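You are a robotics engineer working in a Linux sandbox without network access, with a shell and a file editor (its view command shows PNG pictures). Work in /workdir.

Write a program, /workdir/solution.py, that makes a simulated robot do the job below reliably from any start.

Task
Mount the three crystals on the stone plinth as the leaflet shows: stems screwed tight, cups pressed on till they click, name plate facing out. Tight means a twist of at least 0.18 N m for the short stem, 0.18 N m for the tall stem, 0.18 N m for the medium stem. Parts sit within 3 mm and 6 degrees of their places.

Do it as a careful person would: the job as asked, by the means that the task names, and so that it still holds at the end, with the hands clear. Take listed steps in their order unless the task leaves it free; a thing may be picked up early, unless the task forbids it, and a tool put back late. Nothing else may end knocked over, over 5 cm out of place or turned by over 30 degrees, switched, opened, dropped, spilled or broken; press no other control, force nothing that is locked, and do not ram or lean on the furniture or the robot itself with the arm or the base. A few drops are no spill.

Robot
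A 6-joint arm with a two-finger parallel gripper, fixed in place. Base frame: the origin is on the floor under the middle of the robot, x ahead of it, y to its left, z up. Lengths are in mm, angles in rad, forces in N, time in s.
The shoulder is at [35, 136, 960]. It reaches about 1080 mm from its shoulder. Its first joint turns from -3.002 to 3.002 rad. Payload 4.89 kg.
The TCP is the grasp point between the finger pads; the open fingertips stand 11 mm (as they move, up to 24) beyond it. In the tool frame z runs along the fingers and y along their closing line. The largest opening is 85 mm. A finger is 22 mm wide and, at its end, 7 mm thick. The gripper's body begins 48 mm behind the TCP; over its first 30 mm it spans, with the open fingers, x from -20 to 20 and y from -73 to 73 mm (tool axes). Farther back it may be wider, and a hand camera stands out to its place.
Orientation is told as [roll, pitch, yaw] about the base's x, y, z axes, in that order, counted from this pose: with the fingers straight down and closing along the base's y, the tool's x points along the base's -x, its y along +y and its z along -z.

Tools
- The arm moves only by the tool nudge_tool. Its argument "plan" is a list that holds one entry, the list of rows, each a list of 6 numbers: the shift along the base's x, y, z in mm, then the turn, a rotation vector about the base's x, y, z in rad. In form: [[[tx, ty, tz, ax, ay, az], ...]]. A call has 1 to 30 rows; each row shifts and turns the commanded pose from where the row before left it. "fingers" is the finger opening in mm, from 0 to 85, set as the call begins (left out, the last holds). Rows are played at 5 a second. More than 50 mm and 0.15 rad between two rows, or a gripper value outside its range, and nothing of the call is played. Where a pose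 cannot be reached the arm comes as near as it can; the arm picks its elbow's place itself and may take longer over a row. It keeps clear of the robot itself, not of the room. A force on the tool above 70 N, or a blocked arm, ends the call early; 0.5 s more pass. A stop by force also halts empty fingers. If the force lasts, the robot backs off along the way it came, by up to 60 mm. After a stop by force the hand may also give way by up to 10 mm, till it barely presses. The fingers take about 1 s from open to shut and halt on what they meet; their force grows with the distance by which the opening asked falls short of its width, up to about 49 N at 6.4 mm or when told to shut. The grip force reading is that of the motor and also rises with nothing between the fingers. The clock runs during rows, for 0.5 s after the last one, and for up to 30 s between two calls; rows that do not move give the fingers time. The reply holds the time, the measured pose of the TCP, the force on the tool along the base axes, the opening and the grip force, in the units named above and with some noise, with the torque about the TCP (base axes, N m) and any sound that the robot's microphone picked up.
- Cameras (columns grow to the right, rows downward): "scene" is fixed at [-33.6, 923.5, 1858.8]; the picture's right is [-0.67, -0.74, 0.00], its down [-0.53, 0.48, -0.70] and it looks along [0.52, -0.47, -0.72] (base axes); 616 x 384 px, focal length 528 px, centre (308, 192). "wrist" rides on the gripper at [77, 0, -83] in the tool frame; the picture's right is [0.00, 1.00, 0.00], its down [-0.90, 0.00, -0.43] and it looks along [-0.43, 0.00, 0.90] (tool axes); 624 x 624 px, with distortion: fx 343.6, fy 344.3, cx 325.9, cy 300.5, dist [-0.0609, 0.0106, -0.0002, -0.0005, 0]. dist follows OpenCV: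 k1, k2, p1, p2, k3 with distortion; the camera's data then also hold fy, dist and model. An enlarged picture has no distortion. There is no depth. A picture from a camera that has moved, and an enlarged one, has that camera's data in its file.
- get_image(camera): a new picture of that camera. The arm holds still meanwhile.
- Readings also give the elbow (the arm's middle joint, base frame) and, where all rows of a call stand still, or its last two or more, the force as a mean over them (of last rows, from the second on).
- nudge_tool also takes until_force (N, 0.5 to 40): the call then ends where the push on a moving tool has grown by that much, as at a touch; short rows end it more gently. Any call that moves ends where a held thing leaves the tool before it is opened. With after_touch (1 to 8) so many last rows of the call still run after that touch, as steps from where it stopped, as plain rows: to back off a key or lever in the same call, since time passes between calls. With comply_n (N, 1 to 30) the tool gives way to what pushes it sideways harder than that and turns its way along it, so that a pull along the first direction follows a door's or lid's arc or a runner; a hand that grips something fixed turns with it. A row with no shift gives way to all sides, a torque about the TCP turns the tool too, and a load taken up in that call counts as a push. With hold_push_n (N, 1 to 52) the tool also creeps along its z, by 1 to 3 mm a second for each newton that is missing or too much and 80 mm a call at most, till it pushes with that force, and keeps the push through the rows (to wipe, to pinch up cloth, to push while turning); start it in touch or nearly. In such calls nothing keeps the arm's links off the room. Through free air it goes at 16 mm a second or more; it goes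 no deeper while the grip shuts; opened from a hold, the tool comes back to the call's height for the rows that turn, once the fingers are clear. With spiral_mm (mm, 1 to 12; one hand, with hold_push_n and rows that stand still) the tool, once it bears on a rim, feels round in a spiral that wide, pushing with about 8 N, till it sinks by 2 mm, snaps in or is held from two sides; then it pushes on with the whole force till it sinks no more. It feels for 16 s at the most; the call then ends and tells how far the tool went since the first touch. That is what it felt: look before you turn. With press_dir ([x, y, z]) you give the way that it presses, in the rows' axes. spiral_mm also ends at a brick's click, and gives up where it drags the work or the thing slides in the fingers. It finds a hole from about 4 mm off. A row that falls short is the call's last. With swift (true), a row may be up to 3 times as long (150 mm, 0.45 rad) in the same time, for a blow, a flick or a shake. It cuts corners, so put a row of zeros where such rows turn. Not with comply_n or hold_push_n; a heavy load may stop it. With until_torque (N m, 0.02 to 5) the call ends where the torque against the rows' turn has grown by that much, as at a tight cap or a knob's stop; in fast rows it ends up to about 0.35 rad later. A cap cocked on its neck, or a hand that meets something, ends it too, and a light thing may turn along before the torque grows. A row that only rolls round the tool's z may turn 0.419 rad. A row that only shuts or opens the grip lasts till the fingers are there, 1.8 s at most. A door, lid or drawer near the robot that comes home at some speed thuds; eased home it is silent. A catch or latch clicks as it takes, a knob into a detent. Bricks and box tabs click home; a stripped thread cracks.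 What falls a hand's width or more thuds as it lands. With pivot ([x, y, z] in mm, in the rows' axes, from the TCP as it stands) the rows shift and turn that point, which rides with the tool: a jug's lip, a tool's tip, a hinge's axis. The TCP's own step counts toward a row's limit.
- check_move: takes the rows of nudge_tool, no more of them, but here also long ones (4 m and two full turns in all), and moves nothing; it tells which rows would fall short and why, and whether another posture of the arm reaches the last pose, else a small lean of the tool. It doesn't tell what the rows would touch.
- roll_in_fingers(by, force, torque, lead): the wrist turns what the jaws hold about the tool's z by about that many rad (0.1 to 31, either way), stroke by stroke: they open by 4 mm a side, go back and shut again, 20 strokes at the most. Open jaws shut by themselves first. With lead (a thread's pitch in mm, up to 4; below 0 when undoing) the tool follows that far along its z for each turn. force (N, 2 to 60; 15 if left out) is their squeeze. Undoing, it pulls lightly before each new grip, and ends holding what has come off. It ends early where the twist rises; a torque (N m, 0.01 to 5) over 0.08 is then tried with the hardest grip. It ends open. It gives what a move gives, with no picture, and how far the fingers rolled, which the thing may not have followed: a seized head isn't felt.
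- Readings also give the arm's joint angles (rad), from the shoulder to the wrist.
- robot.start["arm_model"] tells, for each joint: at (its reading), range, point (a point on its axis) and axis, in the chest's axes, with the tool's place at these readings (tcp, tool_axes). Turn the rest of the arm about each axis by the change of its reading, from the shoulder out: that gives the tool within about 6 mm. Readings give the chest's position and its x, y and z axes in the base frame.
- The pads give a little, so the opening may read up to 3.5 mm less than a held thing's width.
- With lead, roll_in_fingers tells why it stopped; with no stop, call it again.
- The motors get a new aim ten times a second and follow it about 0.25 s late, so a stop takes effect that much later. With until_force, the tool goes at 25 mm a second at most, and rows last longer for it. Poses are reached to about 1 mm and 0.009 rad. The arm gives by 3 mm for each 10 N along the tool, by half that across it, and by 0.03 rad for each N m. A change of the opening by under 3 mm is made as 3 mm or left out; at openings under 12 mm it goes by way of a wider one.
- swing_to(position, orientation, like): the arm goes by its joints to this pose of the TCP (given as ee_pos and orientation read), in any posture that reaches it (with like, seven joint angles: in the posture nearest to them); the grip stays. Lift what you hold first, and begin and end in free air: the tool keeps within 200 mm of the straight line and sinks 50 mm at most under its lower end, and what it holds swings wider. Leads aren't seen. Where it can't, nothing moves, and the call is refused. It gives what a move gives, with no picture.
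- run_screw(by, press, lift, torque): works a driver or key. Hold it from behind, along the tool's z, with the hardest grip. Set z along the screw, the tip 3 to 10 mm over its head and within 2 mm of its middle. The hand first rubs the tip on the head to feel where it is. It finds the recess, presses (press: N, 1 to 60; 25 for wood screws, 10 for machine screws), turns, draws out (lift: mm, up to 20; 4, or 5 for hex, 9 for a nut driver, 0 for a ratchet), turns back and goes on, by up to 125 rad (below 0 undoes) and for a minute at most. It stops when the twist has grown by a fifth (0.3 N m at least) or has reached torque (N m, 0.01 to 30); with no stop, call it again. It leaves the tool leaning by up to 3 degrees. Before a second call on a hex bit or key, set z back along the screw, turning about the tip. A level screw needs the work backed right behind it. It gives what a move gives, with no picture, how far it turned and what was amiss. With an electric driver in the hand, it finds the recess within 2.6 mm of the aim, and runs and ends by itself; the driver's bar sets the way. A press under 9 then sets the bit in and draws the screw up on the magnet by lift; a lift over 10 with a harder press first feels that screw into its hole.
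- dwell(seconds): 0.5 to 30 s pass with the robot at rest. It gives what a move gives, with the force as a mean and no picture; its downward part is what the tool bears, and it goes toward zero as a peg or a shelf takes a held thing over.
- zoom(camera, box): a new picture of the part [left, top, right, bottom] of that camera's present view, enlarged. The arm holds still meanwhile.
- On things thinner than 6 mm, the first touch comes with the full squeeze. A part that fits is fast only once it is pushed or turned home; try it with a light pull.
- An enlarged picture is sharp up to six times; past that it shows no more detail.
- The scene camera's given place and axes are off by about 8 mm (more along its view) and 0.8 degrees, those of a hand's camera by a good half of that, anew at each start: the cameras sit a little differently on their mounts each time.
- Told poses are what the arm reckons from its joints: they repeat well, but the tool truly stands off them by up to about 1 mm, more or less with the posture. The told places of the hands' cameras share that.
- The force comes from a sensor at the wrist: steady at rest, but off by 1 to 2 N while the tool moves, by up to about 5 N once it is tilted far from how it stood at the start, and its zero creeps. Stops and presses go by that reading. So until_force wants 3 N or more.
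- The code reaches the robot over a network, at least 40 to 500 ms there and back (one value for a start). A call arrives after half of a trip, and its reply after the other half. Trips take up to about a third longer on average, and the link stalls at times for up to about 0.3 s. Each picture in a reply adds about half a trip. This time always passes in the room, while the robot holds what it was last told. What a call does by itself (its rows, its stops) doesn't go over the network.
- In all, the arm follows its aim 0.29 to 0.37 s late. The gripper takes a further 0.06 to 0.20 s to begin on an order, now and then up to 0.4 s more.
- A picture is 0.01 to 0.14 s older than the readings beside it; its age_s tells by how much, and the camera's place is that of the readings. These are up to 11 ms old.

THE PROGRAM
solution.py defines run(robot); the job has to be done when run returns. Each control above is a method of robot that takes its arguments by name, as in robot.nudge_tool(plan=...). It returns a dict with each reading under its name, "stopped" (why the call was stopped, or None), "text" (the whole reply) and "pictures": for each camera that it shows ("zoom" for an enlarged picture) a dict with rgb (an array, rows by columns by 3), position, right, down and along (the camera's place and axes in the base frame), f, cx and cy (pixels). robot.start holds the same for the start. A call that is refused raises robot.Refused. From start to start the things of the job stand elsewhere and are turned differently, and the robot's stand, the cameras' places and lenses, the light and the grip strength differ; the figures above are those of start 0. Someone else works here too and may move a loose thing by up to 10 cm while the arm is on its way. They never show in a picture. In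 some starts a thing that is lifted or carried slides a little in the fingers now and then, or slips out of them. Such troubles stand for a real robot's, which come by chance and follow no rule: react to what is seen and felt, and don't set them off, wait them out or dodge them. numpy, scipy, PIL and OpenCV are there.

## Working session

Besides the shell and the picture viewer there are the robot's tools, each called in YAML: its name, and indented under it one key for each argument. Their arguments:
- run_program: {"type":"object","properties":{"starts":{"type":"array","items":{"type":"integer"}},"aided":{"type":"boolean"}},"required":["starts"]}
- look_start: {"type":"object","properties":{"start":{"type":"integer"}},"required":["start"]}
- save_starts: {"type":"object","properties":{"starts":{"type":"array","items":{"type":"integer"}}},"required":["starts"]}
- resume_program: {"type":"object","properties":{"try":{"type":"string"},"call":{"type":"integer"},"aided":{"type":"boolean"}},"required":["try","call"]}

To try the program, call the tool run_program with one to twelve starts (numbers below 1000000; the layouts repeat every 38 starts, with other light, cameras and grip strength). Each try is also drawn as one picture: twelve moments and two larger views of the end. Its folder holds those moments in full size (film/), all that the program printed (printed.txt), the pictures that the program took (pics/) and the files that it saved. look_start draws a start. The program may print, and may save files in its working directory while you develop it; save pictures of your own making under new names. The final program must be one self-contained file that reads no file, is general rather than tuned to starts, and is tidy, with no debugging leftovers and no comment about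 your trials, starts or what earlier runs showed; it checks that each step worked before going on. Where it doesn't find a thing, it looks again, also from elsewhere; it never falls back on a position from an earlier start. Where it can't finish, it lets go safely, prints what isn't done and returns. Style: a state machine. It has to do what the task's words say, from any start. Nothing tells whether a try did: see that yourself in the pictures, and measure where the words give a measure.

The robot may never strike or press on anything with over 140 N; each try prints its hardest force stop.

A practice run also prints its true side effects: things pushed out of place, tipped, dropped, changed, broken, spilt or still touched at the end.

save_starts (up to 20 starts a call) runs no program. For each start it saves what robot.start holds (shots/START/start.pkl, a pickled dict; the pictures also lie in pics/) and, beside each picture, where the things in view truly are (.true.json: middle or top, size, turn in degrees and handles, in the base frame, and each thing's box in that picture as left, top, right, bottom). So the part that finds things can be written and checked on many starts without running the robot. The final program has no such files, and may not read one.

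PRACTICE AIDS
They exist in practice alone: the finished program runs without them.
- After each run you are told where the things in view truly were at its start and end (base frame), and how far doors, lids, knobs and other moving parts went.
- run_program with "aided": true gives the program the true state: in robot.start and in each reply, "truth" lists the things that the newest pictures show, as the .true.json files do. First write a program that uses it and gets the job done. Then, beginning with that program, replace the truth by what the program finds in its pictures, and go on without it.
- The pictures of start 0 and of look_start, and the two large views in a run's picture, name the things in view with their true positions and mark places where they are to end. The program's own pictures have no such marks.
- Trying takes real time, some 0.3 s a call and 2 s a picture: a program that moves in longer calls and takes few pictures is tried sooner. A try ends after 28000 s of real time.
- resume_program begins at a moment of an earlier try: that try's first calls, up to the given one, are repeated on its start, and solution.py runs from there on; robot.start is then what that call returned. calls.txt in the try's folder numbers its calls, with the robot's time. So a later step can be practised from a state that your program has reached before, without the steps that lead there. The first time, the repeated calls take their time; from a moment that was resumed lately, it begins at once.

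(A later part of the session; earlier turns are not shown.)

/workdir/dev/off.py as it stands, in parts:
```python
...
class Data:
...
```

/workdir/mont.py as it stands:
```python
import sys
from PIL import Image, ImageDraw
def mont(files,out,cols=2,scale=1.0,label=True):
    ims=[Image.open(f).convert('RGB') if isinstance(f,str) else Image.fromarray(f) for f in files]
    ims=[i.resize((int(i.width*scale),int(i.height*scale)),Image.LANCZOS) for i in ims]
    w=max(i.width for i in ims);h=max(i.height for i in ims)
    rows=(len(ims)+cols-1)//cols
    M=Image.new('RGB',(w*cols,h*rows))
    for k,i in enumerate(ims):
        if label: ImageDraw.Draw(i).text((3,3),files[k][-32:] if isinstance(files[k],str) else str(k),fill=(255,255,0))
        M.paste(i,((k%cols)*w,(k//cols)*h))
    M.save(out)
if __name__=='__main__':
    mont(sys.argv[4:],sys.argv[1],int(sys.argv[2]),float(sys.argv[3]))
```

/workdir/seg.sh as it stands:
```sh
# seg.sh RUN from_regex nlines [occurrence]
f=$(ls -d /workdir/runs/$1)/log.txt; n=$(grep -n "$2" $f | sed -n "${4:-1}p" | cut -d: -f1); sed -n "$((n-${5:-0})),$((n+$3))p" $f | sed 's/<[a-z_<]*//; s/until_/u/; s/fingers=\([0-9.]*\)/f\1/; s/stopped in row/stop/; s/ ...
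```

```bash
cd /workdir && cat src/c_vision.py
```

```text
# ---------------------------------------------------------------- pictures

def ramp(value, zero, one):
    return np.clip((value - zero) / (one - zero), 0, 1)


def sample(image, uv):
    """Values of an image at the points uv (n x 2 or n x m x 2); 0 outside it."""
    grid = np.asarray(uv, np.float32).reshape(len(uv), -1, 2)
    return cv2.remap(image, grid, None, cv2.INTER_LINEAR).reshape(uv.shape[:-1] + image.shape[2:])


class Optics:
    """What is learnt about the hand camera: its offset on the mount and the bench's tint in it."""

    def __init__(self):
        self.offset = Pose()
        self.tint = np.zeros(2)


class View:
    """One picture without distortion, and the maps made from it. These are kept in whole numbers, to save room."""

    BINS = 8

    def __init__(self, rgb, free, told, focal, centre, optics, blur=0.7):
        self.rgb, self.free, self.told, self.blur = rgb, free, told, blur
        self.focal, self.centre, self.optics = focal, np.array(centre), optics
        self.screens = None
        self._colours, self._plumb = {}, {}

    @classmethod
    def of(cls, picture, optics, gap):
        rgb = np.uint8(picture["rgb"])
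        axes = Rotation.from_matrix(np.column_stack([picture[k] for k in ("right", "down", "along")])).as_matrix()
        view = cls(rgb, np.ones(rgb.shape[:2], np.uint8), Pose(picture["position"], axes),
                   picture["f"], (picture["cx"] - 0.5, picture["cy"] - 0.5), optics)
        rim = round(view.focal * (0.02 if optics.offset.p.any() else 0.1))
        for hull in hand_hulls(gap):
            view.hide(view.tool.at(hull), rim)
        return view

    @property
    def camera(self):
        return self.told @ self.optics.offset

    @property
    def tool(self):
        return self.told @ CAMERA.inverse()

    def hide(self, corners, rim=1):
        """Leaves out what a convex body covers."""
        polygon = [cv2.convexHull(np.int32(np.clip(self.project(corners), -30000, 30000)))]
        cv2.fillPoly(self.free, polygon, 0)
        cv2.polylines(self.free, polygon, True, 0, rim)

    def project(self, points):
        q = self.camera.local(points)
        return q[..., :2] / np.maximum(q[..., 2:], 1.0) * self.focal + self.centre

    def sees(self, points):
        seen = sample(self.free, self.project(points)) > 0
        return seen & ~self.screens.hide(points, self.camera.p) if self.screens else seen

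    def grain(self, point):
        """Millimetres per pixel at a point."""
        return self.camera.local(point)[2] / self.focal

    def tones(self):
        """Per pixel: log brightness and two log colour ratios."""
        r, g, b = cv2.split(np.log(cv2.GaussianBlur(np.float32(self.rgb), (0, 0), self.blur) + 12))
        return cv2.merge([(r + g + b) / 3, r - b, g - (r + b) / 2])

    def _slopes(self):
        """Per pixel: edge strength over the noise, and the edge normal's doubled angle as cosine and sine."""
        image = cv2.GaussianBlur(self.tones() * np.float32([1.0, 1.2, 1.5]), (0, 0), 0.6)
        gx, gy = cv2.Scharr(image, -1, 1, 0, scale=1 / 32), cv2.Scharr(image, -1, 0, 1, scale=1 / 32)
        c, s = sum(cv2.split(gx * gx - gy * gy)), 2 * sum(cv2.split(gx * gy))
        power = np.hypot(c, s) + 1e-12
        strength = np.sqrt(power)
        noise = 0.006 + 3 * np.median(strength[self.free > 0][::7]) if self.free.any() else 1.0
        return np.minimum(strength / np.float32(noise), 127), c / power, s / power

    def _edges(self):
        return np.int16(256 * cv2.merge(self._slopes()))

    def edges(self, uv):
        return np.moveaxis(sample(self._edges, uv), -1, 0) / np.float32(256)

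    def colour_map(self, kind):
        """Per pixel, from 0 to 255: how well it has the colour of this kind of thing."""
        if kind not in self._colours:
            light, warm, green = cv2.split(cv2.GaussianBlur(self.tones(), (0, 0), 0.8))
            warm, green = warm - float(self.optics.tint[0]), green - float(self.optics.tint[1])
            grey = ramp(np.abs(warm), 0.24, 0.12) * ramp(np.abs(green), 0.1, 0.05)
            glare = ramp(light, 5.3, 5.4)
            bench = light[(grey > 0.8) & (self.free > 0) & (glare == 0)]
            light = light - (np.median(bench) if len(bench) > 2000 else np.median(light))
            self._colours = dict(list(self._colours.items())[-1:])
            self._colours[kind] = self.free * np.uint8(255 * {
                "bench": lambda: grey * ramp(light, 0.42, 0.3) * (1 - glare),
                "white": lambda: ramp(np.abs(warm), 0.35, 0.2) * ramp(np.abs(green), 0.1, 0.05) * ramp(light, 0, 0.25),
                "stone": lambda: ramp(warm, 0.75, 0.55) * ramp(light, 0, 0.25),
                "wood": lambda: ramp(warm, 0.3, 0.5),
                "brass": lambda: np.maximum(ramp(warm, 0.15, 0.45), np.maximum(glare, ramp(light, 0.45, 0.6))),
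                "pink": lambda: ramp(green, -0.03, -0.08) * ramp(warm, 0.0, 0.08) * ramp(light, -0.6, -0.3),
                "violet": lambda: ramp(green, -0.08, -0.2) * ramp(warm, 0.15, 0.0),
                "black": lambda: ramp(light, -0.2, -0.6),
            }[kind]())
        return self._colours[kind]

    def colour(self, kind, points):
        """From 0 to 1: how well points have the colour of this kind of thing."""
        return sample(self.colour_map(kind), self.project(points)) / np.float32(255)

    def plumb(self, level, grain):
        """The picture as a camera looking straight down would see it, grain mm per pixel at that level."""
        key = round(level), grain
        if key not in self._plumb:
            camera = self.camera
            focal = (camera.p[2] - level) / grain
            rows, columns = self.free.shape
            to_ray = FINGERS_DOWN @ camera.R @ np.array([[1, 0, -self.centre[0]], [0, 1, -self.centre[1]],
                                                         [0, 0, self.focal]])
            rays = np.array([[0, 0, 1], [columns, 0, 1], [0, rows, 1], [columns, rows, 1]]) @ to_ray.T
            corners = focal * np.clip(rays[:, :2] / np.maximum(rays[:, 2:], 1e-3), -1.8, 1.8)
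            centre, size = -corners.min(0), tuple(int(n) + 2 for n in np.ptp(corners, axis=0))
            warp = np.array([[focal, 0, centre[0]], [0, focal, centre[1]], [0, 0, 1]]) @ to_ray
            rgb = cv2.GaussianBlur(self.rgb, (0, 0), np.hypot(self.blur, 0.35 * self.focal / focal))
            optics = Optics()
            optics.tint = self.optics.tint
            self._plumb = {key: View(cv2.warpPerspective(rgb, warp, size, borderMode=cv2.BORDER_REPLICATE),
                                     cv2.warpPerspective(self.free, warp, size, flags=cv2.INTER_NEAREST),
                                     Pose(camera.p, FINGERS_DOWN), focal, centre, optics, 0.1)}
        return self._plumb[key]

    def edge_votes(self):
        """For each edge direction, in hundredths: how well an edge of that direction is found near each pixel."""
        strength, c, s = self._slopes()
        ridge = ramp(strength / (cv2.dilate(strength, np.ones((3, 3))) + 1e-6), 0.55, 0.85)
        sure = ridge * strength ** 2 / (strength ** 2 + 1)
        votes = []
        for a in np.arange(self.BINS) * 2 * np.pi / self.BINS:
            vote = np.float32(sure * ramp(c * np.cos(a) + s * np.sin(a), 0.45, 0.9))
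            votes.append(cv2.GaussianBlur(cv2.dilate(vote, np.ones((3, 3))), (0, 0), 0.9))
        return np.int8(np.rint(100 * (np.array(votes) - 0.7 * np.mean(votes, axis=0))))


def best_views(views, points, count):
    """Up to count views that show most of the points, from directions as different as possible."""
    middle = np.mean(points, axis=0)
    shares = [view.sees(points).mean() for view in views]
    left = [(view, share, unit(view.camera.p - middle)) for view, share in zip(views, shares) if share > 0.4]
    chosen = []

    def worth(entry):
        view, share, ray = entry
        apart = min([angle_between(ray, other[2]) for other in chosen], default=0.5)
        return share ** 2 * ray[2] / np.sqrt(view.grain(middle)) * (0.05 + min(apart, 0.5))

    while left and len(chosen) < count:
        chosen.append(left.pop(int(np.argmax([worth(entry) for entry in left]))))
    return [entry[0] for entry in chosen]


# ---------------------------------------------------------------- fitting outlines

class Trace:
    """The edges that one view shows within reach (mm) of each point of a thing's outline."""

    def __init__(self, view, shape, pose, reach):
        camera = view.camera
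        outline = shape.outline(pose.local(camera.p))
        outline = outline[view.sees(pose.at(outline[:, :3]))]
        self.view, self.count, self.colour = view, len(outline), shape.colour_from(pose.local(camera.p))
        if not self.count:
            return
        self.points = pose.at(outline[:, :3])
        across = np.cross(unit(self.points - camera.p), outline[:, 3:6] @ pose.R.T)
        self.weights = outline[:, 6] * np.linalg.norm(across, axis=1)
        self.normals = unit(across)
        self.grain = view.grain(self.points.mean(0))
        step = max(0.7 * self.grain, reach / 24)
        steps = step * np.arange(-int(reach / step) - 2, int(reach / step) + 3)
        uv = view.project(self.points)
        per_mm = view.project(self.points + self.normals) - uv
        strength, c, s = view.edges(uv[:, None] + steps[:, None] * per_mm[:, None])
        seen = self.normals @ camera.R
        angle = 2 * np.arctan2(seen[:, 1:2], seen[:, :1])
        aligned = ramp(c * np.cos(angle) + s * np.sin(angle), 0.55, 0.93)[:, 1:-1]
        before, here, after = strength[:, :-2], strength[:, 1:-1], strength[:, 2:]
        peak = (here > before) & (here >= after)
        self.sure = peak * aligned * here ** 2 / (here ** 2 + 1)
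        self.pull = self.sure * np.sqrt(np.minimum(here, 9.0))
        self.offsets = steps[1:-1] + peak * step * 0.5 * (before - after) / np.minimum(before - 2 * here + after, -1e-6)

    def _near(self, moved, spread):
        return np.exp(-0.5 * ((self.offsets - moved) / max(spread, 0.8 * self.grain)) ** 2)

    def targets(self, moved, spread):
        """Where the edges draw each point along its normal, and how firmly."""
        pull = self.pull * self._near(moved[:, None], spread)
        total = pull.sum(1) + 1e-9
        firm = self.weights * total / (total + 0.3) / max(spread, 0.8 * self.grain) ** 2
        return (pull * self.offsets).sum(1) / total, firm

    def found(self, spread):
        return self.weights @ (self.sure * self._near(0.0, spread)).max(1)

    def lever(self, about):
        """Motion of the points along their normals per shift and per turn about a point."""
        return np.hstack([self.normals, np.cross(self.points - about, self.normals)])


def apart(shape, a, b):
    """How far any part of a thing moves from one pose to the other."""
    return np.linalg.norm(a.at(shape.patch) - b.at(shape.patch), axis=1).max()


def traces(views, shape, pose, reach):
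    return [trace for trace in (Trace(view, shape, pose, reach) for view in views) if trace.count > 5]


def solve(found, levers, spread, give):
    """The small motion that lays the outlines on the edges; give is how far each unknown may go."""
    step = np.zeros(len(give))
    for _ in range(4):
        matrix, vector = np.diag(1 / (np.square(give) + 1e-14)), np.zeros(len(give))
        for trace, lever in zip(found, levers):
            target, firm = trace.targets(lever @ step, spread)
            matrix += 0.1 * lever.T @ (firm[:, None] * lever)
            vector += 0.1 * lever.T @ (firm * target)
        step = np.linalg.solve(matrix, vector)
    return step


LEVEL = (5, 5, 0, 0, 0, 0.2)
UPRIGHT = (5, 5, 5, 0, 0, 0.2)
FREE = (5, 5, 5, 0.15, 0.15, 0.15)


def fit(shape, pose, views, give, spreads=(2.5, 1.5, 0.9, 0.5, 0.3), axes=np.eye(3)):
    """Refines a thing's pose; give holds the freedom of its shifts and turns along the axes."""
    basis = np.kron(np.eye(2), axes)
    for spread in spreads:
        middle = pose.at(shape.patch.mean(0))
        found = traces(views, shape, pose, 3 * spread)
        step = basis @ solve(found, [trace.lever(middle) @ basis for trace in found], spread, give)
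        pose = pose.turned(turn(step[3:]), middle).shifted(step[:3])
    return pose


def calibrate(optics, plinth, views):
    """Fits the plinth's pose and the camera's offset on its mount together."""
    for spread in (6, 5, 4, 3, 2, 1.5, 1, 0.7, 0.5, 0.5, 0.4):
        found = traces(views, SHAPES["plinth"], plinth, 3 * spread)
        levers = [np.hstack([t.lever(plinth.p), -t.lever(t.view.camera.p) @ np.kron(np.eye(2), t.view.camera.R)])
                  for t in found]
        step = solve(found, levers, spread, (8, 8, 2, 0, 0, 0.1, 4, 4, 4, 0.008, 0.008, 0.008))
        plinth = plinth.turned(turn(step[3:6]), plinth.p).shifted(step[:3])
        optics.offset = optics.offset @ Pose(step[6:9], turn(step[9:]))
    return plinth


def likeness(shape, pose, views, spread=0.6, least=1.0, strict=False):
    """From 0 to 1: how much of the outline shows there, in at least so many views.

    Its colour must be right too; for pale things only if strict, as the hand's shadow dulls them from close by.
    """
    found = traces(views, shape, pose, 3 * spread)
    if not found:
        return 0.0
    edge = sum(trace.found(spread) for trace in found) / (sum(trace.weights.sum() for trace in found) + 3)
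    patch = pose.at(shape.patch)
    tones = np.concatenate([t.view.colour(t.colour, patch)[t.view.sees(patch)] for t in found])
    excused = shape.colour in ("white", "stone", "pink") and not strict
    colour = max(ramp(tones.sum() / (len(tones) + 1e-6), 0.15, 0.7), 0.85 * excused)
    return float(edge * colour * min(1.0, len(tones) / len(patch) / least))


def sweep(shape, views, spots, attitudes, grain, keep, count=4, allowed=lambda pose: True):
    """Tries the thing at all spots (n x 3) in all attitudes (poses relative to a spot); the best poses."""
    scores = np.zeros((len(attitudes), len(spots)), np.float32)
    size = np.abs(shape.patch - shape.patch.mean(0)).max()
    tiles = np.unique(np.floor(spots[:, :2] / (70 * grain)), axis=0, return_inverse=True)[1].ravel()
    for tile in np.unique(tiles):
        members = np.flatnonzero(tiles == tile)
        middle = spots[members].mean(0)
        around = np.vstack([spots[members][::1 + len(members) // 20] + size * d for d in (X, -X, Y, -Y)])
        votes, seen = np.zeros((2, len(attitudes), len(members)))
        for view in best_views(views, around, count):
            view = view.plumb(middle[2], grain)
            eye, (rows, columns) = view.camera.p, view.free.shape
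            table = view.edge_votes * (view.free > 0)
            for k, attitude in enumerate(attitudes):
                pose = attitude.shifted(middle)
                outline = shape.outline(pose.local(eye))
                outline = outline[::1 + len(outline) // 70]
                points, patch = pose.at(outline[:, :3]), pose.at(shape.patch[::1 + len(shape.patch) // 14])
                uv = view.project(points)
                along = view.project(points + outline[:, 3:6] @ pose.R.T) - uv
                weights = outline[:, 6] * np.linalg.norm(along, axis=1)
                bins = np.rint(np.arctan2(along[:, 0], -along[:, 1]) / np.pi * view.BINS).astype(int) % view.BINS
                shifts = np.rint((spots[members] - middle)[:, :2] * [-1, 1] / view.grain(patch.mean(0))).astype(int)
                pixels = np.rint(np.vstack([uv, view.project(patch)])).astype(int)
                u = np.clip(shifts[:, :1] + pixels[:, 0], 0, columns - 1)
                index = np.clip(shifts[:, 1:] + pixels[:, 1], 0, rows - 1) * columns + u
                edge = table.take(index[:, :len(uv)] + bins * rows * columns) @ (0.01 * weights / weights.sum())
                shown = view.free.take(index[:, len(uv):]).mean(1)
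                tone = view.colour_map(shape.colour_from(pose.local(eye))).take(index[:, len(uv):]).mean(1)
                votes[k] += edge * ramp(tone / (255 * shown + 1e-6), 0.1, 0.8)
                seen[k] += shown
        scores[:, members] = votes / (seen + 0.3)
    best, tried = [], []
    column = 0 if isinstance(shape, Flat) else 2
    while len(best) < keep and len(tried) < 6 * keep and scores.size and scores.max() > 0.08:
        k, n = np.unravel_index(np.argmax(scores), scores.shape)
        pose = attitudes[k].shifted(spots[n])
        tried.append(n)
        best += [pose] * int(allowed(pose))
        away = np.linalg.norm(spots - spots[n], axis=1) / grain
        alike = [other.R[:, column] @ pose.R[:, column] > 0.9 for other in attitudes]
        scores[np.ix_(alike, away < 6)] = 0
        if np.sum(away[tried] < 14) >= 3:
            scores[:, away < 14] = 0
    return best
```

```bash
cd /workdir && export OMP_NUM_THREADS=1 OPENBLAS_NUM_THREADS=1 && cat > /tmp/v.py <<'E'
import sys
exec(open('/workdir/dev/off.py').read())
D=Data('/workdir/runs/'+sys.argv[1])
ks=[int(k) for k in sys.argv[2:]]
ims=[np.array(Image.open(D.files[k]).convert('RGB').resize((400,400))) for k in ks]
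mont(ims,'/tmp/m.png',min(4,len(ims)))
E
python /tmp/v.py 023_start9 151 152 179 180 181 183 187 189; grep -n "HOLD name" runs/023_start{1,3,5,6,7,12,13}/log.txt | cut -c10-175
```

```text
start1/log.txt:1049:HOLD name plate stay 0.83 0.1 slid 0.86 9.8 held: err[0.5,0.5,-0.0] tilt 0/0 yaw-0.3 seen: err[0.5,0.5,-0.0] tilt 0/0 yaw-0.3
start1/log.txt:1055:HOLD name plate stay 0.37 0.3 slid 0.33 5.2 held: err[0.8,0.2,0.2] tilt 0/0 yaw+0.3 seen: err[0.7,0.2,0.1] tilt 0/0 yaw+0.3
start1/log.txt:1057:HOLD name plate stay 0.27 0.2 slid 0.81 48.1 held: err[0.8,0.2,0.2] tilt 0/0 yaw+0.3 seen: err[3.0,4.7,-5.7] tilt 59/0 yaw+0.1
start1/log.txt:1062:HOLD name plate stay 0.82 0.1 slid 0.83 0.5 held: err[3.9,4.1,-5.7] tilt 59/0 yaw+0.3 seen: err[2.8,5.0,-5.7] tilt 59/0 yaw+0.3
start1/log.txt:1067:HOLD name plate stay 0.42 0.2 slid 0.87 39.9 held: err[4.5,-6.8,1.6] tilt 0/59 yaw+0.2 seen: err[9.0,-15.1,-7.9] tilt 36/59 yaw+0.3
start1/log.txt:1072:HOLD name plate stay 0.88 0.2 slid 0.91 7.1 held: err[9.0,-14.4,-8.7] tilt 36/59 yaw+0.3 seen: err[8.8,-14.5,-8.7] tilt 36/59 yaw+0.3
start1/log.txt:1076:HOLD name plate stay 0.88 0.4 slid 0.9 3.3 held: err[5.7,-7.9,-16.8] tilt 0/24 yaw+0.2 seen: err[5.6,-7.9,-16.9] tilt 0/24 yaw+0.2
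start1/log.txt:1103:HOLD name plate stay 0.22 0.2 slid 0.34 15.1 held: err[0.9,0.8,0.2] tilt 0/0 yaw-0.0 seen: err[2.9,-1.8,-0.5] tilt 17/0 yaw+0.0
start1/log.txt:1109:HOLD name plate stay 0.34 0.1 slid 0.81 28.7 held: err[0.1,0.2,-0.2] tilt 1/1 yaw+0.0 seen: err[-3.5,-2.5,-17.4] tilt 3/1 yaw+0.0
start1/log.txt:1114:HOLD name plate stay 0.72 0.1 slid 0.86 21.0 held: err[-5.2,-5.2,-15.5] tilt 14/1 yaw-0.1 seen: err[-3.7,-2.5,-16.9] tilt 3/1 yaw+0.0
start1/log.txt:1118:HOLD name plate stay 0.22 0.1 slid 0.52 17.3 held: err[-0.9,3.1,-17.1] tilt 0/15 yaw-0.1 seen: err[3.4,-4.4,-12.6] tilt 33/15 yaw-0.1
start1/log.txt:1122:HOLD name plate stay 0.52 0.1 slid 0.66 13.6 held: err[1.8,-1.6,-12.8] tilt 16/15 yaw-0.1 seen: err[3.4,-4.5,-12.5] tilt 33/15 yaw-0.1
start1/log.txt:1126:HOLD name plate stay 0.51 0.2 slid 0.71 14.1 held: err[-0.4,1.9,-12.7] tilt 0/1 yaw-0.2 seen: err[4.1,-5.6,-11.5] tilt 32/1 yaw-0.2
start1/log.txt:1130:HOLD name plate stay 0.72 0.0 slid 0.72 3.7 held: err[2.3,-2.8,-11.6] tilt 14/1 yaw-0.2 seen: err[4.1,-5.6,-11.5] tilt 32/1 yaw-0.2
start1/log.txt:1134:HOLD name plate stay 0.72 0.4 slid 0.73 0.9 held: err[0.8,0.1,-12.4] tilt 0/16 yaw-0.1 seen: err[4.2,0.3,-12.9] tilt 17/16 yaw-0.0
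start1/log.txt:1163:HOLD name plate stay 0.53 0.2 slid 0.5 2.1 held: err[0.7,0.5,0.3] tilt 0/0 yaw+0.2 seen: err[0.8,0.6,0.2] tilt 0/0 yaw+0.2
start1/log.txt:1168:HOLD name plate stay 0.34 0.3 slid 0.31 4.9 held: err[0.7,0.4,0.8] tilt 0/0 yaw+0.3 seen: err[0.5,0.6,0.6] tilt 0/0 yaw+0.3
start1/log.txt:1170:HOLD name plate stay 0.22 0.4 slid 0.81 46.8 held: err[0.7,0.4,0.8] tilt 0/0 yaw+0.3 seen: err[3.0,5.5,-3.8] tilt 59/0 yaw+0.1
start1/log.txt:1175:HOLD name plate stay 0.8 0.1 slid 0.84 1.5 held: err[4.1,4.2,-4.5] tilt 59/0 yaw+0.3 seen: err[2.8,5.3,-4.5] tilt 59/0 yaw+0.3
start1/log.txt:1180:HOLD name plate stay 0.28 0.2 slid 0.88 38.6 held: err[4.4,-5.7,2.9] tilt 0/60 yaw-0.1 seen: err[8.9,-13.8,-7.3] tilt 34/60 yaw+0.0
start1/log.txt:1185:HOLD name plate stay 0.85 0.5 slid 0.88 5.4 held: err[9.0,-13.8,-8.2] tilt 34/60 yaw-0.8 seen: err[9.1,-13.9,-8.4] tilt 34/60 yaw-0.8
start1/log.txt:1189:HOLD name plate stay 0.86 0.5 slid 0.91 8.9 held: err[5.5,-7.7,-14.7] tilt 0/26 yaw+0.0 seen: err[5.5,-7.6,-14.9] tilt 1/26 yaw+0.0
start1/log.txt:1218:HOLD name plate stay 0.02 0.4 slid 0.05 2.0 held: err[0.6,0.8,-0.4] tilt 0/0 yaw+0.1 seen: err[0.7,-0.0,-0.7] tilt 2/0 yaw+0.1
start1/log.txt:1224:HOLD name plate stay 0.35 0.1 slid 0.35 14.0 held: err[0.5,0.8,-0.2] tilt 0/0 yaw+0.2 seen: err[1.2,1.2,-0.6] tilt 2/0 yaw+0.2
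start3/log.txt:1141:HOLD name plate stay 0.73 0.1 slid 0.86 8.8 held: err[-0.7,0.4,-0.5] tilt 0/0 yaw-0.4 seen: err[-0.6,0.4,-0.4] tilt 0/0 yaw-0.4
start3/log.txt:1147:HOLD name plate stay 0.66 0.1 slid 0.78 7.7 held: err[-0.1,-0.9,-0.3] tilt 0/0 yaw+0.2 seen: err[-0.2,-1.0,-0.3] tilt 0/0 yaw+0.2
start5/log.txt:935:HOLD name plate stay 0.88 0.1 slid 0.88 6.0 held: err[0.2,0.3,-1.0] tilt 0/0 yaw+0.4 seen: err[0.2,0.2,-0.9] tilt 0/0 yaw+0.4
start5/log.txt:940:HOLD name plate stay 0.81 0.1 slid 0.86 1.5 held: err[0.1,0.3,-1.3] tilt 0/0 yaw+0.4 seen: err[0.0,0.3,-1.3] tilt 0/0 yaw+0.4
start6/log.txt:953:HOLD name plate stay 0.65 0.0 slid 0.65 0.3 held: err[0.4,-1.4,-0.2] tilt 0/0 yaw+0.4 seen: err[0.4,-1.4,-0.2] tilt 0/0 yaw+0.4
start6/log.txt:958:HOLD name plate stay 0.87 0.1 slid 0.89 0.4 held: err[0.3,-0.7,-0.8] tilt 0/0 yaw-0.2 seen: err[0.4,-0.6,-0.8] tilt 0/0 yaw-0.2
start7/log.txt:1102:HOLD name plate stay 0.75 0.1 slid 0.85 7.7 held: err[0.1,-0.3,-1.9] tilt 0/0 yaw+0.2 seen: err[0.0,-0.3,-1.8] tilt 0/0 yaw+0.2
start7/log.txt:1107:HOLD name plate stay 0.8 0.1 slid 0.85 14.9 held: err[0.0,-0.6,-2.4] tilt 0/0 yaw-0.5 seen: err[0.1,-0.6,-2.4] tilt 0/0 yaw-0.5
start12/log.txt:1005:HOLD name plate stay 0.78 0.2 slid 0.88 9.1 held: err[0.2,0.3,-0.1] tilt 0/0 yaw+0.3 seen: err[0.1,0.4,-0.1] tilt 0/0 yaw+0.3
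start12/log.txt:1010:HOLD name plate stay 0.88 0.1 slid 0.88 1.2 held: err[0.5,0.7,-0.4] tilt 0/0 yaw-0.1 seen: err[0.4,0.8,-0.5] tilt 0/0 yaw-0.1
start13/log.txt:1825:HOLD name plate stay 0.77 0.1 slid 0.81 8.1 held: err[0.3,0.5,-0.4] tilt 0/0 yaw-0.2 seen: err[0.4,0.4,-0.3] tilt 0/0 yaw-0.2
start13/log.txt:1915:HOLD name plate stay 0.8 0.9 slid 0.87 3.3 held: err[0.1,-0.5,-0.1] tilt 91/90 yaw-0.1 seen: err[0.2,-0.2,-0.6] tilt 91/90 yaw-0.1
start13/log.txt:1920:HOLD name plate stay 0.83 0.6 slid 0.87 3.4 held: err[0.2,0.5,0.6] tilt 90/90 yaw+178.7 seen: err[0.7,-0.3,0.4] tilt 90/90 yaw+126.2
start13/log.txt:1968:HOLD name plate stay 0.07 0.4 slid 0.74 25.5 held: err[0.3,-0.1,-1.4] tilt 90/90 yaw-21.3 seen: err[8.2,7.9,1.8] tilt 72/90 yaw+99.0
start13/log.txt:1974:HOLD name plate stay 0.0 0.2 slid 0.0 2.4 held: err[-4.8,9.7,20.1] tilt 1/19 yaw+0.0 seen: err[-4.5,8.4,20.4] tilt 1/19 yaw-0.0
start13/log.txt:1976:HOLD name plate stay 0.0 0.1 slid 0.0 2.5 held: err[-4.8,9.7,20.1] tilt 1/19 yaw+0.0 seen: err[-4.6,8.5,20.5] tilt 2/19 yaw-0.0
start13/log.txt:1980:HOLD name plate stay 0.0 0.1 slid 0.0 2.4 held: err[-4.8,9.7,20.1] tilt 1/19 yaw+0.0 seen: err[-4.6,8.4,20.4] tilt 1/19 yaw-0.0
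start13/log.txt:1982:HOLD name plate stay 0.0 0.1 slid 0.0 2.5 held: err[-4.8,9.7,20.1] tilt 1/19 yaw+0.0 seen: err[-4.6,8.5,20.5] tilt 2/19 yaw-0.0
```

View /tmp/m.png

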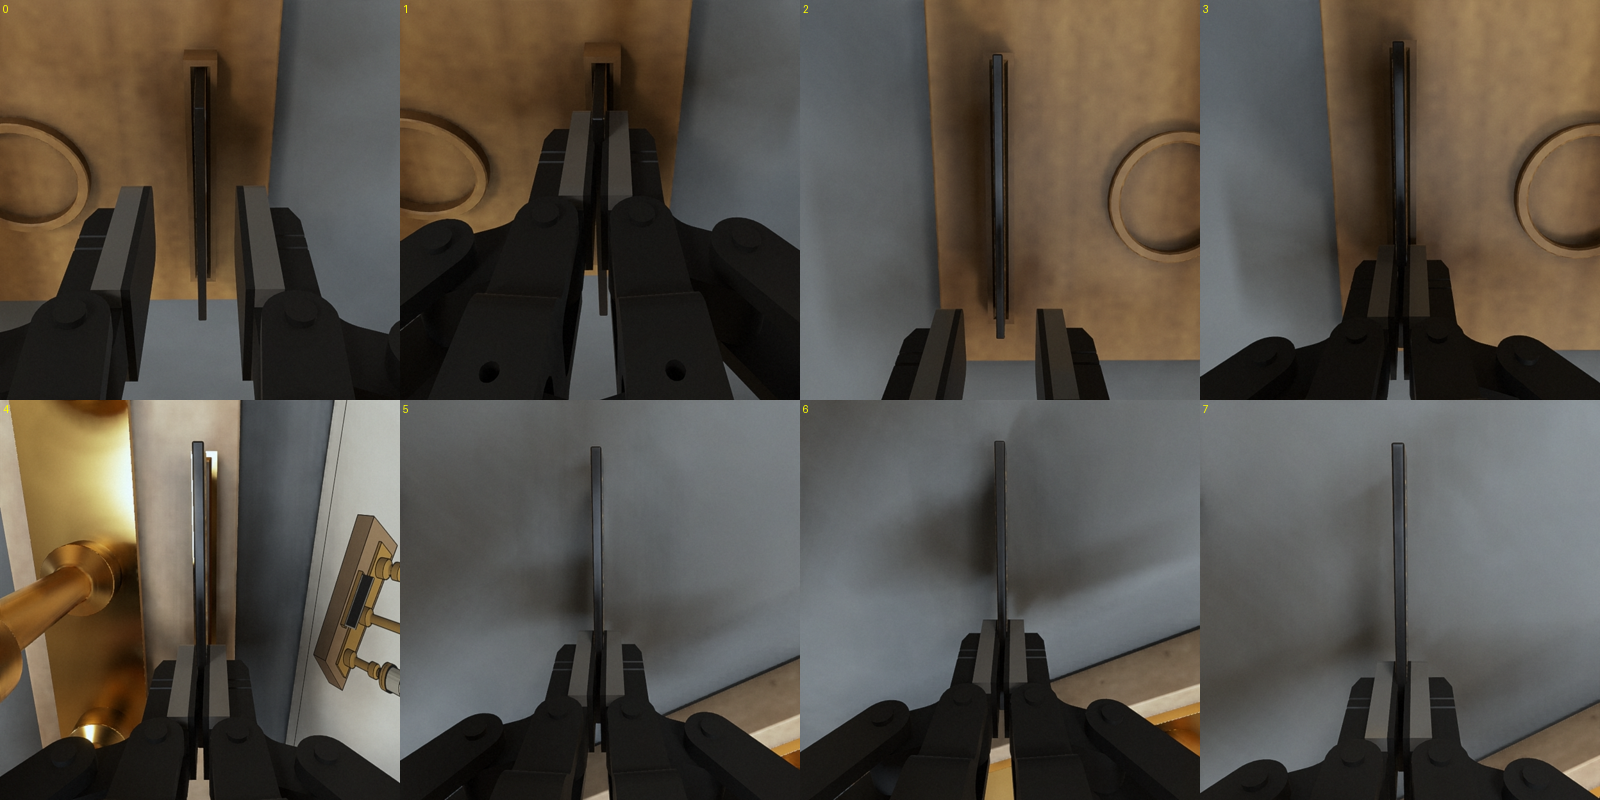

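```bash
cd /workdir && for d in runs/01[5-9]* runs/02*; do grep -B1 "^Setback: the .* slid" $d/log.txt 2>/dev/null | grep -v "name plate" | grep -E "^(HOLD|#)" | sed "s|^|$(basename $d) |" | cut -c1-190; done | head -30; echo; for d in runs/01[5-9]* runs/02*; do grep -h "left the tool" $d/log.txt 2>/dev/null | sed "s|^|$(basename $d) |" | sed 's/|.*g\([0-9.]*\/\)/ g\1/' | cut -c1-150; done
```

```text
023_start12 HOLD short stem stay 0.85 3.1 slid 0.87 3.5 held: err[-0.6,-0.2,1.9] tilt 95/98 seen: err[-0.3,-0.0,-0.3] tilt 98/98
023_start13 HOLD step plate stay 0.56 3.3 slid 0.72 5.1 held: err[-0.1,-0.9,4.0] tilt 0/0 yaw+179.7 seen: err[-0.5,-1.0,1.5] tilt 1/0 yaw+179.7
023_start13 HOLD amethyst point stay 0.47 2.6 slid 0.73 3.9 held: err[-0.1,-0.0,4.4] tilt 0/0 seen: err[-0.4,-0.3,0.9] tilt 0/0
023_start3 HOLD medium stem stay 0.28 0.9 slid 0.79 3.0 held: err[-0.3,-0.3,2.9] tilt 0/0 seen: err[-0.0,-1.4,0.4] tilt 1/0

018_start13 #96 t157 travel<carry 21  g0.0/31 stopped in row 11: the held thing left the tool
018_start13 #580 t1151 lift<grasp 5 until_force=16.0 g0.0/7 stopped in row 5: the held thing left the tool
018_start13 #633 t1219 travel<carry 16  g0.0/17 stopped in row 6: the held thing left the tool
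021_start12 #90 t181 travel<carry 30  g0.0/30 stopped in row 15: the held thing left the tool
021_start12 #273 t591 travel<carry 30  g0.0/35 heard: thud; stopped in row 12: the held thing left the tool
021_start12 #599 t1332 lift<grasp 5 until_force=16.0 g0.0/34 stopped in row 5: the held thing left the tool
021_start12 #890 t1857 travel<put_back<give_up 13  g30.4/44 stopped in row 13: the held thing left the tool
021_start13 #111 t188 lift<grasp 5 until_force=16.0 g14.1/34 stopped in row 5: the held thing left the tool
021_start19 #77 t153 travel<look_round<remeasure_plinth 15  g1.0/1 heard: thud; stopped in row 8: the held thing left the tool
022_start1 #116 t184 fingers<take<grasp 1 fingers=0.0 g0.0/1 stopped in row 1: the held thing left the tool
022_start1 #805 t1072 travel<take<grasp 17 fingers=19.0 g28.0/25 stopped in row 16: the held thing left the tool
022_start1 Setback: the arm was held up on its way (stopped in row 16: the held thing left the tool; the commanded pose is now the measured one).
022_start2 #60 t125 fingers<take<grasp 1 fingers=0.0 g13.2/2 stopped in row 1: the held thing left the tool
022_start2 #420 t762 fingers<take<grasp 1 fingers=0.0 g0.0/39 stopped in row 1: the held thing left the tool
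022_start2 #421 t763 fingers<take<grasp 1 fingers=0.0 g0.0/39 stopped in row 1: the held thing left the tool
022_start2 #437 t794 travel<carry<carry 13  g6.8/2 stopped in row 6: the held thing left the tool
022_start4 #128 t245 travel<carry<carry 21  g17.6/1 stopped in row 8: the held thing left the tool
022_start4 #218 t412 lift<grasp 5 until_force=16.0 g7.6/1 stopped in row 3: the held thing left the tool
023_start13 #1098 t1677 travel<carry 30  g0.0/31 heard: thud; stopped in row 15: the held thing left the tool
023_start3 #557 t1240 travel<carry 15  g0.0/13 stopped in row 7: the held thing left the tool
023_start7 #626 t1310 travel<carry 20  g0.0/32 stopped in row 6: the held thing left the tool
023_start9 #635 t1292 lift<grasp 5 until_force=16.0 g0.0/31 stopped in row 5: the held thing left the tool
```

```bash
cd /workdir && sed -n '1815,2080p' runs/023_start13/log.txt | grep -v -E "fly_over|look_round|^FLAT" | sed 's/<[a-z_<]*//; s/until_/u/; s/fingers=\([0-9.]*\)/f\1/; s/stopped in row/stop/; s/ t[0-9]* / /; s/ M\[[^]]*\]//' | cut -c1-175
```

```text
MISFIT name plate 316.0 -24.3 2.722
== grasp name plate (call 1090, cpu 232, real 2484)
MOVE name plate True w 3 slant 7 open 19 merit 4.7 [ 452. -736.  774.] 1.0
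#1091 travel 25 f19.0| [227.1,-908.7,832.3] [0.000,0.126,0.801] F[0.5,-0.1,-1.6] g19.6/0 
#1092 pic465 take
LAST LOOK name plate 0.2 0.79 err[0.2,-0.5,-0.4] tilt 0/0 yaw+0.8
#1093 take 9 uforce=9.0| [222.6,-913.4,787.6] [0.000,0.126,0.799] F[0.7,-0.2,-1.8] g19.6/0 
#1094 fingers 1 f0.0| [223.5,-912.8,787.3] [0.000,0.126,0.799] F[0.7,-0.2,-1.7] g3.0/34 
#1095 fingers 1 f0.0| [223.5,-912.8,787.3] [0.000,0.126,0.799] F[0.8,-0.2,-1.6] g3.0/35 
#1096 pic466 picture_hold
HOLD name plate stay 0.77 0.1 slid 0.81 8.1 held: err[0.3,0.5,-0.4] tilt 0/0 yaw-0.2 seen: err[0.4,0.4,-0.3] tilt 0/0 yaw-0.2
#1097 lift 5 uforce=16.0| [223.0,-913.0,811.6] [0.000,0.126,0.799] F[0.6,0.2,-2.6] g3.0/34 
== carry name plate (call 1097, cpu 233, real 2494)
#1098 travel 30 | [250.4,-852.0,1024.3] [-0.037,0.077,0.360] F[0.6,-0.5,-1.5] g0.0/31 heard: thud; stop 15: the held thing left the tool
#1099 fingers 3 f0.0| [250.3,-852.0,1024.2] [-0.037,0.077,0.361] F[0.5,-0.5,-1.4] g0.0/31 
Setback: the name plate left the fingers.
== recover name plate (call 1099, cpu 233, real 2499)
== search name plate (call 1099, cpu 233, real 2499)
JUDGE plinth 0.57
JUDGE plinth 0.57
JUDGE plinth 0.57
JUDGE plinth 0.33
JUDGE plinth 0.37
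JUDGE plinth 0.22
JUDGE plinth 0.25
JUDGE plinth 0.16
JUDGE plinth 0.08
JUDGE peg board 0.65
JUDGE crystal board 0.61
JUDGE plate rest 0.75
JUDGE name plate 0.17
JUDGE name plate 0.3
JUDGE name plate 0.32
JUDGE name plate 0.06
PARTS {'name': 0.69}
== locate name plate (call 1135, cpu 275, real 2576)
INSPECT name plate 0.84 [ 0.3 -0.6 -0.9] err[0.1,-0.2,0.9] tilt 91/90 yaw-0.1
== decide name plate (call 1141, cpu 276, real 2596)
MISFIT name plate 162.9 -31.7 2.071
MISFIT name plate 162.9 -31.7 2.071
== grasp name plate (call 1141, cpu 292, real 2613)
MOVE name plate False w 30 slant 38 open 40 merit 5.1 [ 209. -928.  795.] -0.0
#1142 travel 30 f40.0| [278.7,-858.7,896.7] [-0.026,0.647,3.017] F[-0.1,-0.9,-0.9] g40.3/0 
#1143 travel 4 f40.0| [279.2,-858.8,803.3] [-0.024,0.648,3.021] F[-0.2,-0.9,-1.0] g40.3/0 
#1144 pic493 take
LAST LOOK name plate 0.5 0.9 err[0.1,-0.2,0.9] tilt 91/90 yaw-0.1
#1145 take 10 uforce=9.0| [306.3,-861.1,767.5] [-0.024,0.648,3.021] F[-0.1,-0.9,-1.0] g40.3/0 
#1146 reach_under 7 uforce=3.0| [305.9,-861.0,765.2] [-0.024,0.648,3.021] F[-0.4,-1.0,-0.7] g40.3/0 stop 7: touch
#1147 reach_under 2 | [306.0,-861.0,765.2] [-0.024,0.648,3.021] F[-0.4,-1.1,-0.8] g40.3/0 
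UNDER 1.4 0.2 [ 306.  -861.   765.2]
#1148 reach_under 1 | [306.0,-861.0,765.2] [-0.024,0.648,3.021] F[-0.3,-1.1,-0.8] g40.3/0 
#1149 fingers 1 f0.0| [305.8,-861.2,765.9] [-0.023,0.648,3.021] F[-0.3,-1.7,0.3] g30.0/39 
#1150 fingers 1 f0.0| [305.8,-861.1,765.9] [-0.023,0.648,3.021] F[-0.2,-1.6,1.1] g30.0/39 
#1151 pic494 picture_hold
HOLD name plate stay 0.8 0.9 slid 0.87 3.3 held: err[0.1,-0.5,-0.1] tilt 91/90 yaw-0.1 seen: err[0.2,-0.2,-0.6] tilt 91/90 yaw-0.1
#1152 lift 5 uforce=16.0| [305.9,-860.8,789.4] [-0.024,0.648,3.021] F[-0.4,-1.0,-1.9] g30.0/38 
== carry name plate (call 1152, cpu 293, real 2633)
#1153 travel 29 | [202.2,-899.9,853.1] [0.007,-0.916,-0.784] F[0.4,-1.1,-1.1] g30.0/39 
#1154 pic495 picture_hold
HOLD name plate stay 0.83 0.6 slid 0.87 3.4 held: err[0.2,0.5,0.6] tilt 90/90 yaw+178.7 seen: err[0.7,-0.3,0.4] tilt 90/90 yaw+126.2
== set_down name plate (call 1154, cpu 293, real 2640)
#1155 hover 5 | [202.3,-899.9,835.4] [0.007,-0.916,-0.785] F[0.0,-1.4,-0.9] g30.0/39 
#1156 lower 14 uforce=6.0| [202.1,-900.0,821.4] [0.011,-0.922,-0.785] F[-0.1,-1.4,0.1] g30.0/38 stop 14: touch
LOWERED name plate 0.0
#1157 fingers 1 f43.0| [202.2,-900.0,821.4] [-0.004,-0.918,-0.775] F[-0.1,-1.6,-0.1] g42.9/0 
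#1158 let_go 6 | [176.9,-875.0,848.6] [-0.005,-0.918,-0.773] F[0.4,-1.6,-0.4] g42.9/0 
== locate name plate (call 1158, cpu 293, real 2647)
INSPECT name plate 0.82 [-0.  -1.  -0.9] err[-0.0,-0.3,-1.0] tilt 90/90 yaw-37.7
== decide name plate (call 1164, cpu 293, real 2654)
MISFIT name plate 309.8 20.1 1.893
MISFIT name plate 309.8 20.1 1.893
== grasp name plate (call 1164, cpu 294, real 2655)
MOVE name plate False w 3 slant 60 open 19 merit 11.0 [ 234. -775.  740.] 1.0
#1165 travel 12 f19.0| [247.2,-887.5,855.2] [-0.011,-0.519,-2.307] F[1.2,0.1,-1.4] g19.2/0 
#1166 pic499 take
LAST LOOK name plate 4.0 0.78 err[-0.0,-0.3,-1.0] tilt 90/90 yaw-37.7
Setback: the name plate is no longer where it was.
== recover name plate (call 1166, cpu 294, real 2658)
#1167 back_off 6 uforce=20.0| [247.2,-887.5,880.1] [-0.021,-0.513,-2.303] F[1.1,-0.4,-2.2] g19.2/0 
== locate name plate (call 1167, cpu 294, real 2659)
INSPECT name plate 0.81 [ 0.2  0.3 -0.4] err[0.2,-0.0,-1.4] tilt 90/90 yaw+95.9
== decide name plate (call 1173, cpu 295, real 2665)
MISFIT name plate 309.5 19.7 3.295
MISFIT name plate 309.5 19.7 3.295
== grasp name plate (call 1173, cpu 296, real 2667)
MOVE name plate False w 3 slant 45 open 19 merit 9.3 [ 234. -775.  740.] 1.0
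#1174 travel 30 f19.0| [252.1,-880.1,905.7] [-0.108,0.751,0.677] F[2.0,-0.6,-1.4] g19.2/0 
#1175 travel 3 f19.0| [256.1,-878.6,865.5] [0.003,0.794,0.827] F[2.2,-0.6,-1.1] g19.2/0 
#1176 pic503 take
LAST LOOK name plate 1.1 0.82 err[0.2,-0.0,-1.4] tilt 90/90 yaw+95.9
#1177 settle 2 | [254.8,-878.7,865.4] [-0.002,0.786,0.822] F[1.9,-0.6,-1.7] g19.2/0 
#1178 take 10 uforce=9.0| [233.6,-901.6,834.1] [-0.002,0.785,0.824] F[2.1,-0.9,-1.1] g19.2/0 
#1179 fingers 1 f0.0| [233.6,-901.5,834.1] [-0.002,0.785,0.824] F[2.0,-0.8,-1.0] g3.0/34 
#1180 fingers 1 f0.0| [233.6,-901.5,834.1] [-0.002,0.785,0.824] F[1.9,-0.8,-1.1] g3.0/34 
#1181 pic504 picture_hold
HOLD name plate stay 0.07 0.4 slid 0.74 25.5 held: err[0.3,-0.1,-1.4] tilt 90/90 yaw-21.3 seen: err[8.2,7.9,1.8] tilt 72/90 yaw+99.0
#1182 lift 5 uforce=16.0| [233.7,-901.4,857.7] [-0.002,0.784,0.824] F[1.7,-0.6,-1.9] g3.0/34 
== carry name plate (call 1182, cpu 296, real 2680)
== carry name plate (call 1182, cpu 297, real 2680)
#1183 travel 25 | [218.0,-747.1,809.9] [-0.007,-0.478,-1.044] F[0.1,-0.3,2.5] g3.0/34 
#1184 pic505 picture_hold
HOLD name plate stay 0.0 0.2 slid 0.0 2.4 held: err[-4.8,9.7,20.1] tilt 1/19 yaw+0.0 seen: err[-4.5,8.4,20.4] tilt 1/19 yaw-0.0
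#1185 pic506 picture_hold
HOLD name plate stay 0.0 0.1 slid 0.0 2.5 held: err[-4.8,9.7,20.1] tilt 1/19 yaw+0.0 seen: err[-4.6,8.5,20.5] tilt 2/19 yaw-0.0
Setback: the name plate slid in the fingers.
== recover name plate (call 1185, cpu 297, real 2689)
#1186 pic507 picture_hold
HOLD name plate stay 0.0 0.1 slid 0.0 2.4 held: err[-4.8,9.7,20.1] tilt 1/19 yaw+0.0 seen: err[-4.6,8.4,20.4] tilt 1/19 yaw-0.0
#1187 pic508 picture_hold
HOLD name plate stay 0.0 0.1 slid 0.0 2.5 held: err[-4.8,9.7,20.1] tilt 1/19 yaw+0.0 seen: err[-4.6,8.5,20.5] tilt 2/19 yaw-0.0
== shed name plate (call 1187, cpu 298, real 2692)
#1188 travel 5 | [234.6,-774.7,874.8] [-0.012,-0.476,-1.019] F[0.4,-1.0,-2.0] g3.0/34 
#1189 shed 30 uforce=4.0| [233.9,-775.2,809.3] [-0.014,-0.484,-1.019] F[0.3,-1.0,-1.3] g3.0/34 stop 24: touch
#1190 fingers 1 f16.0| [234.0,-775.3,809.4] [-0.012,-0.475,-1.020] F[0.4,-0.9,-1.3] g15.9/0 
#1191 let_go 5 | [223.1,-757.1,849.4] [-0.012,-0.475,-1.020] F[0.3,-0.8,-1.8] g15.9/0 
Setback: the name plate had to be laid down.
== recover name plate (call 1191, cpu 298, real 2702)
== search name plate (call 1191, cpu 298, real 2702)
JUDGE plinth 0.56
JUDGE plinth 0.56
JUDGE plinth 0.38
JUDGE plinth 0.34
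JUDGE plinth 0.37
JUDGE plinth 0.29
JUDGE plinth 0.26
JUDGE plinth 0.15
JUDGE plinth 0.09
JUDGE peg board 0.65
JUDGE crystal board 0.56
JUDGE plate rest 0.69
JUDGE name plate 0.22
JUDGE name plate 0.29
JUDGE name plate 0.29
JUDGE name plate 0.04
PARTS {'name': 0.45}
== locate name plate (call 1227, cpu 337, real 2776)
INSPECT name plate 0.54 [ 0.1 -7.  -7.5] err[180.7,81.8,24.9] tilt 100/0 yaw-51.8
== decide name plate (call 1233, cpu 338, real 2797)
MISFIT name plate 3.5 8.5 3.584
INSPECT plinth 0.49 [-0.  -0.1 -0.4] err[-0.0,-0.7,0.0] tilt 0/0 yaw-0.1
MISFIT name plate 3.4 8.9 3.583
== make_room name plate (call 1239, cpu 356, real 2822)
Setback: there is no way to take the name plate.
== recover name plate (call 1239, cpu 356, real 2822)
== search name plate (call 1239, cpu 356, real 2822)
```

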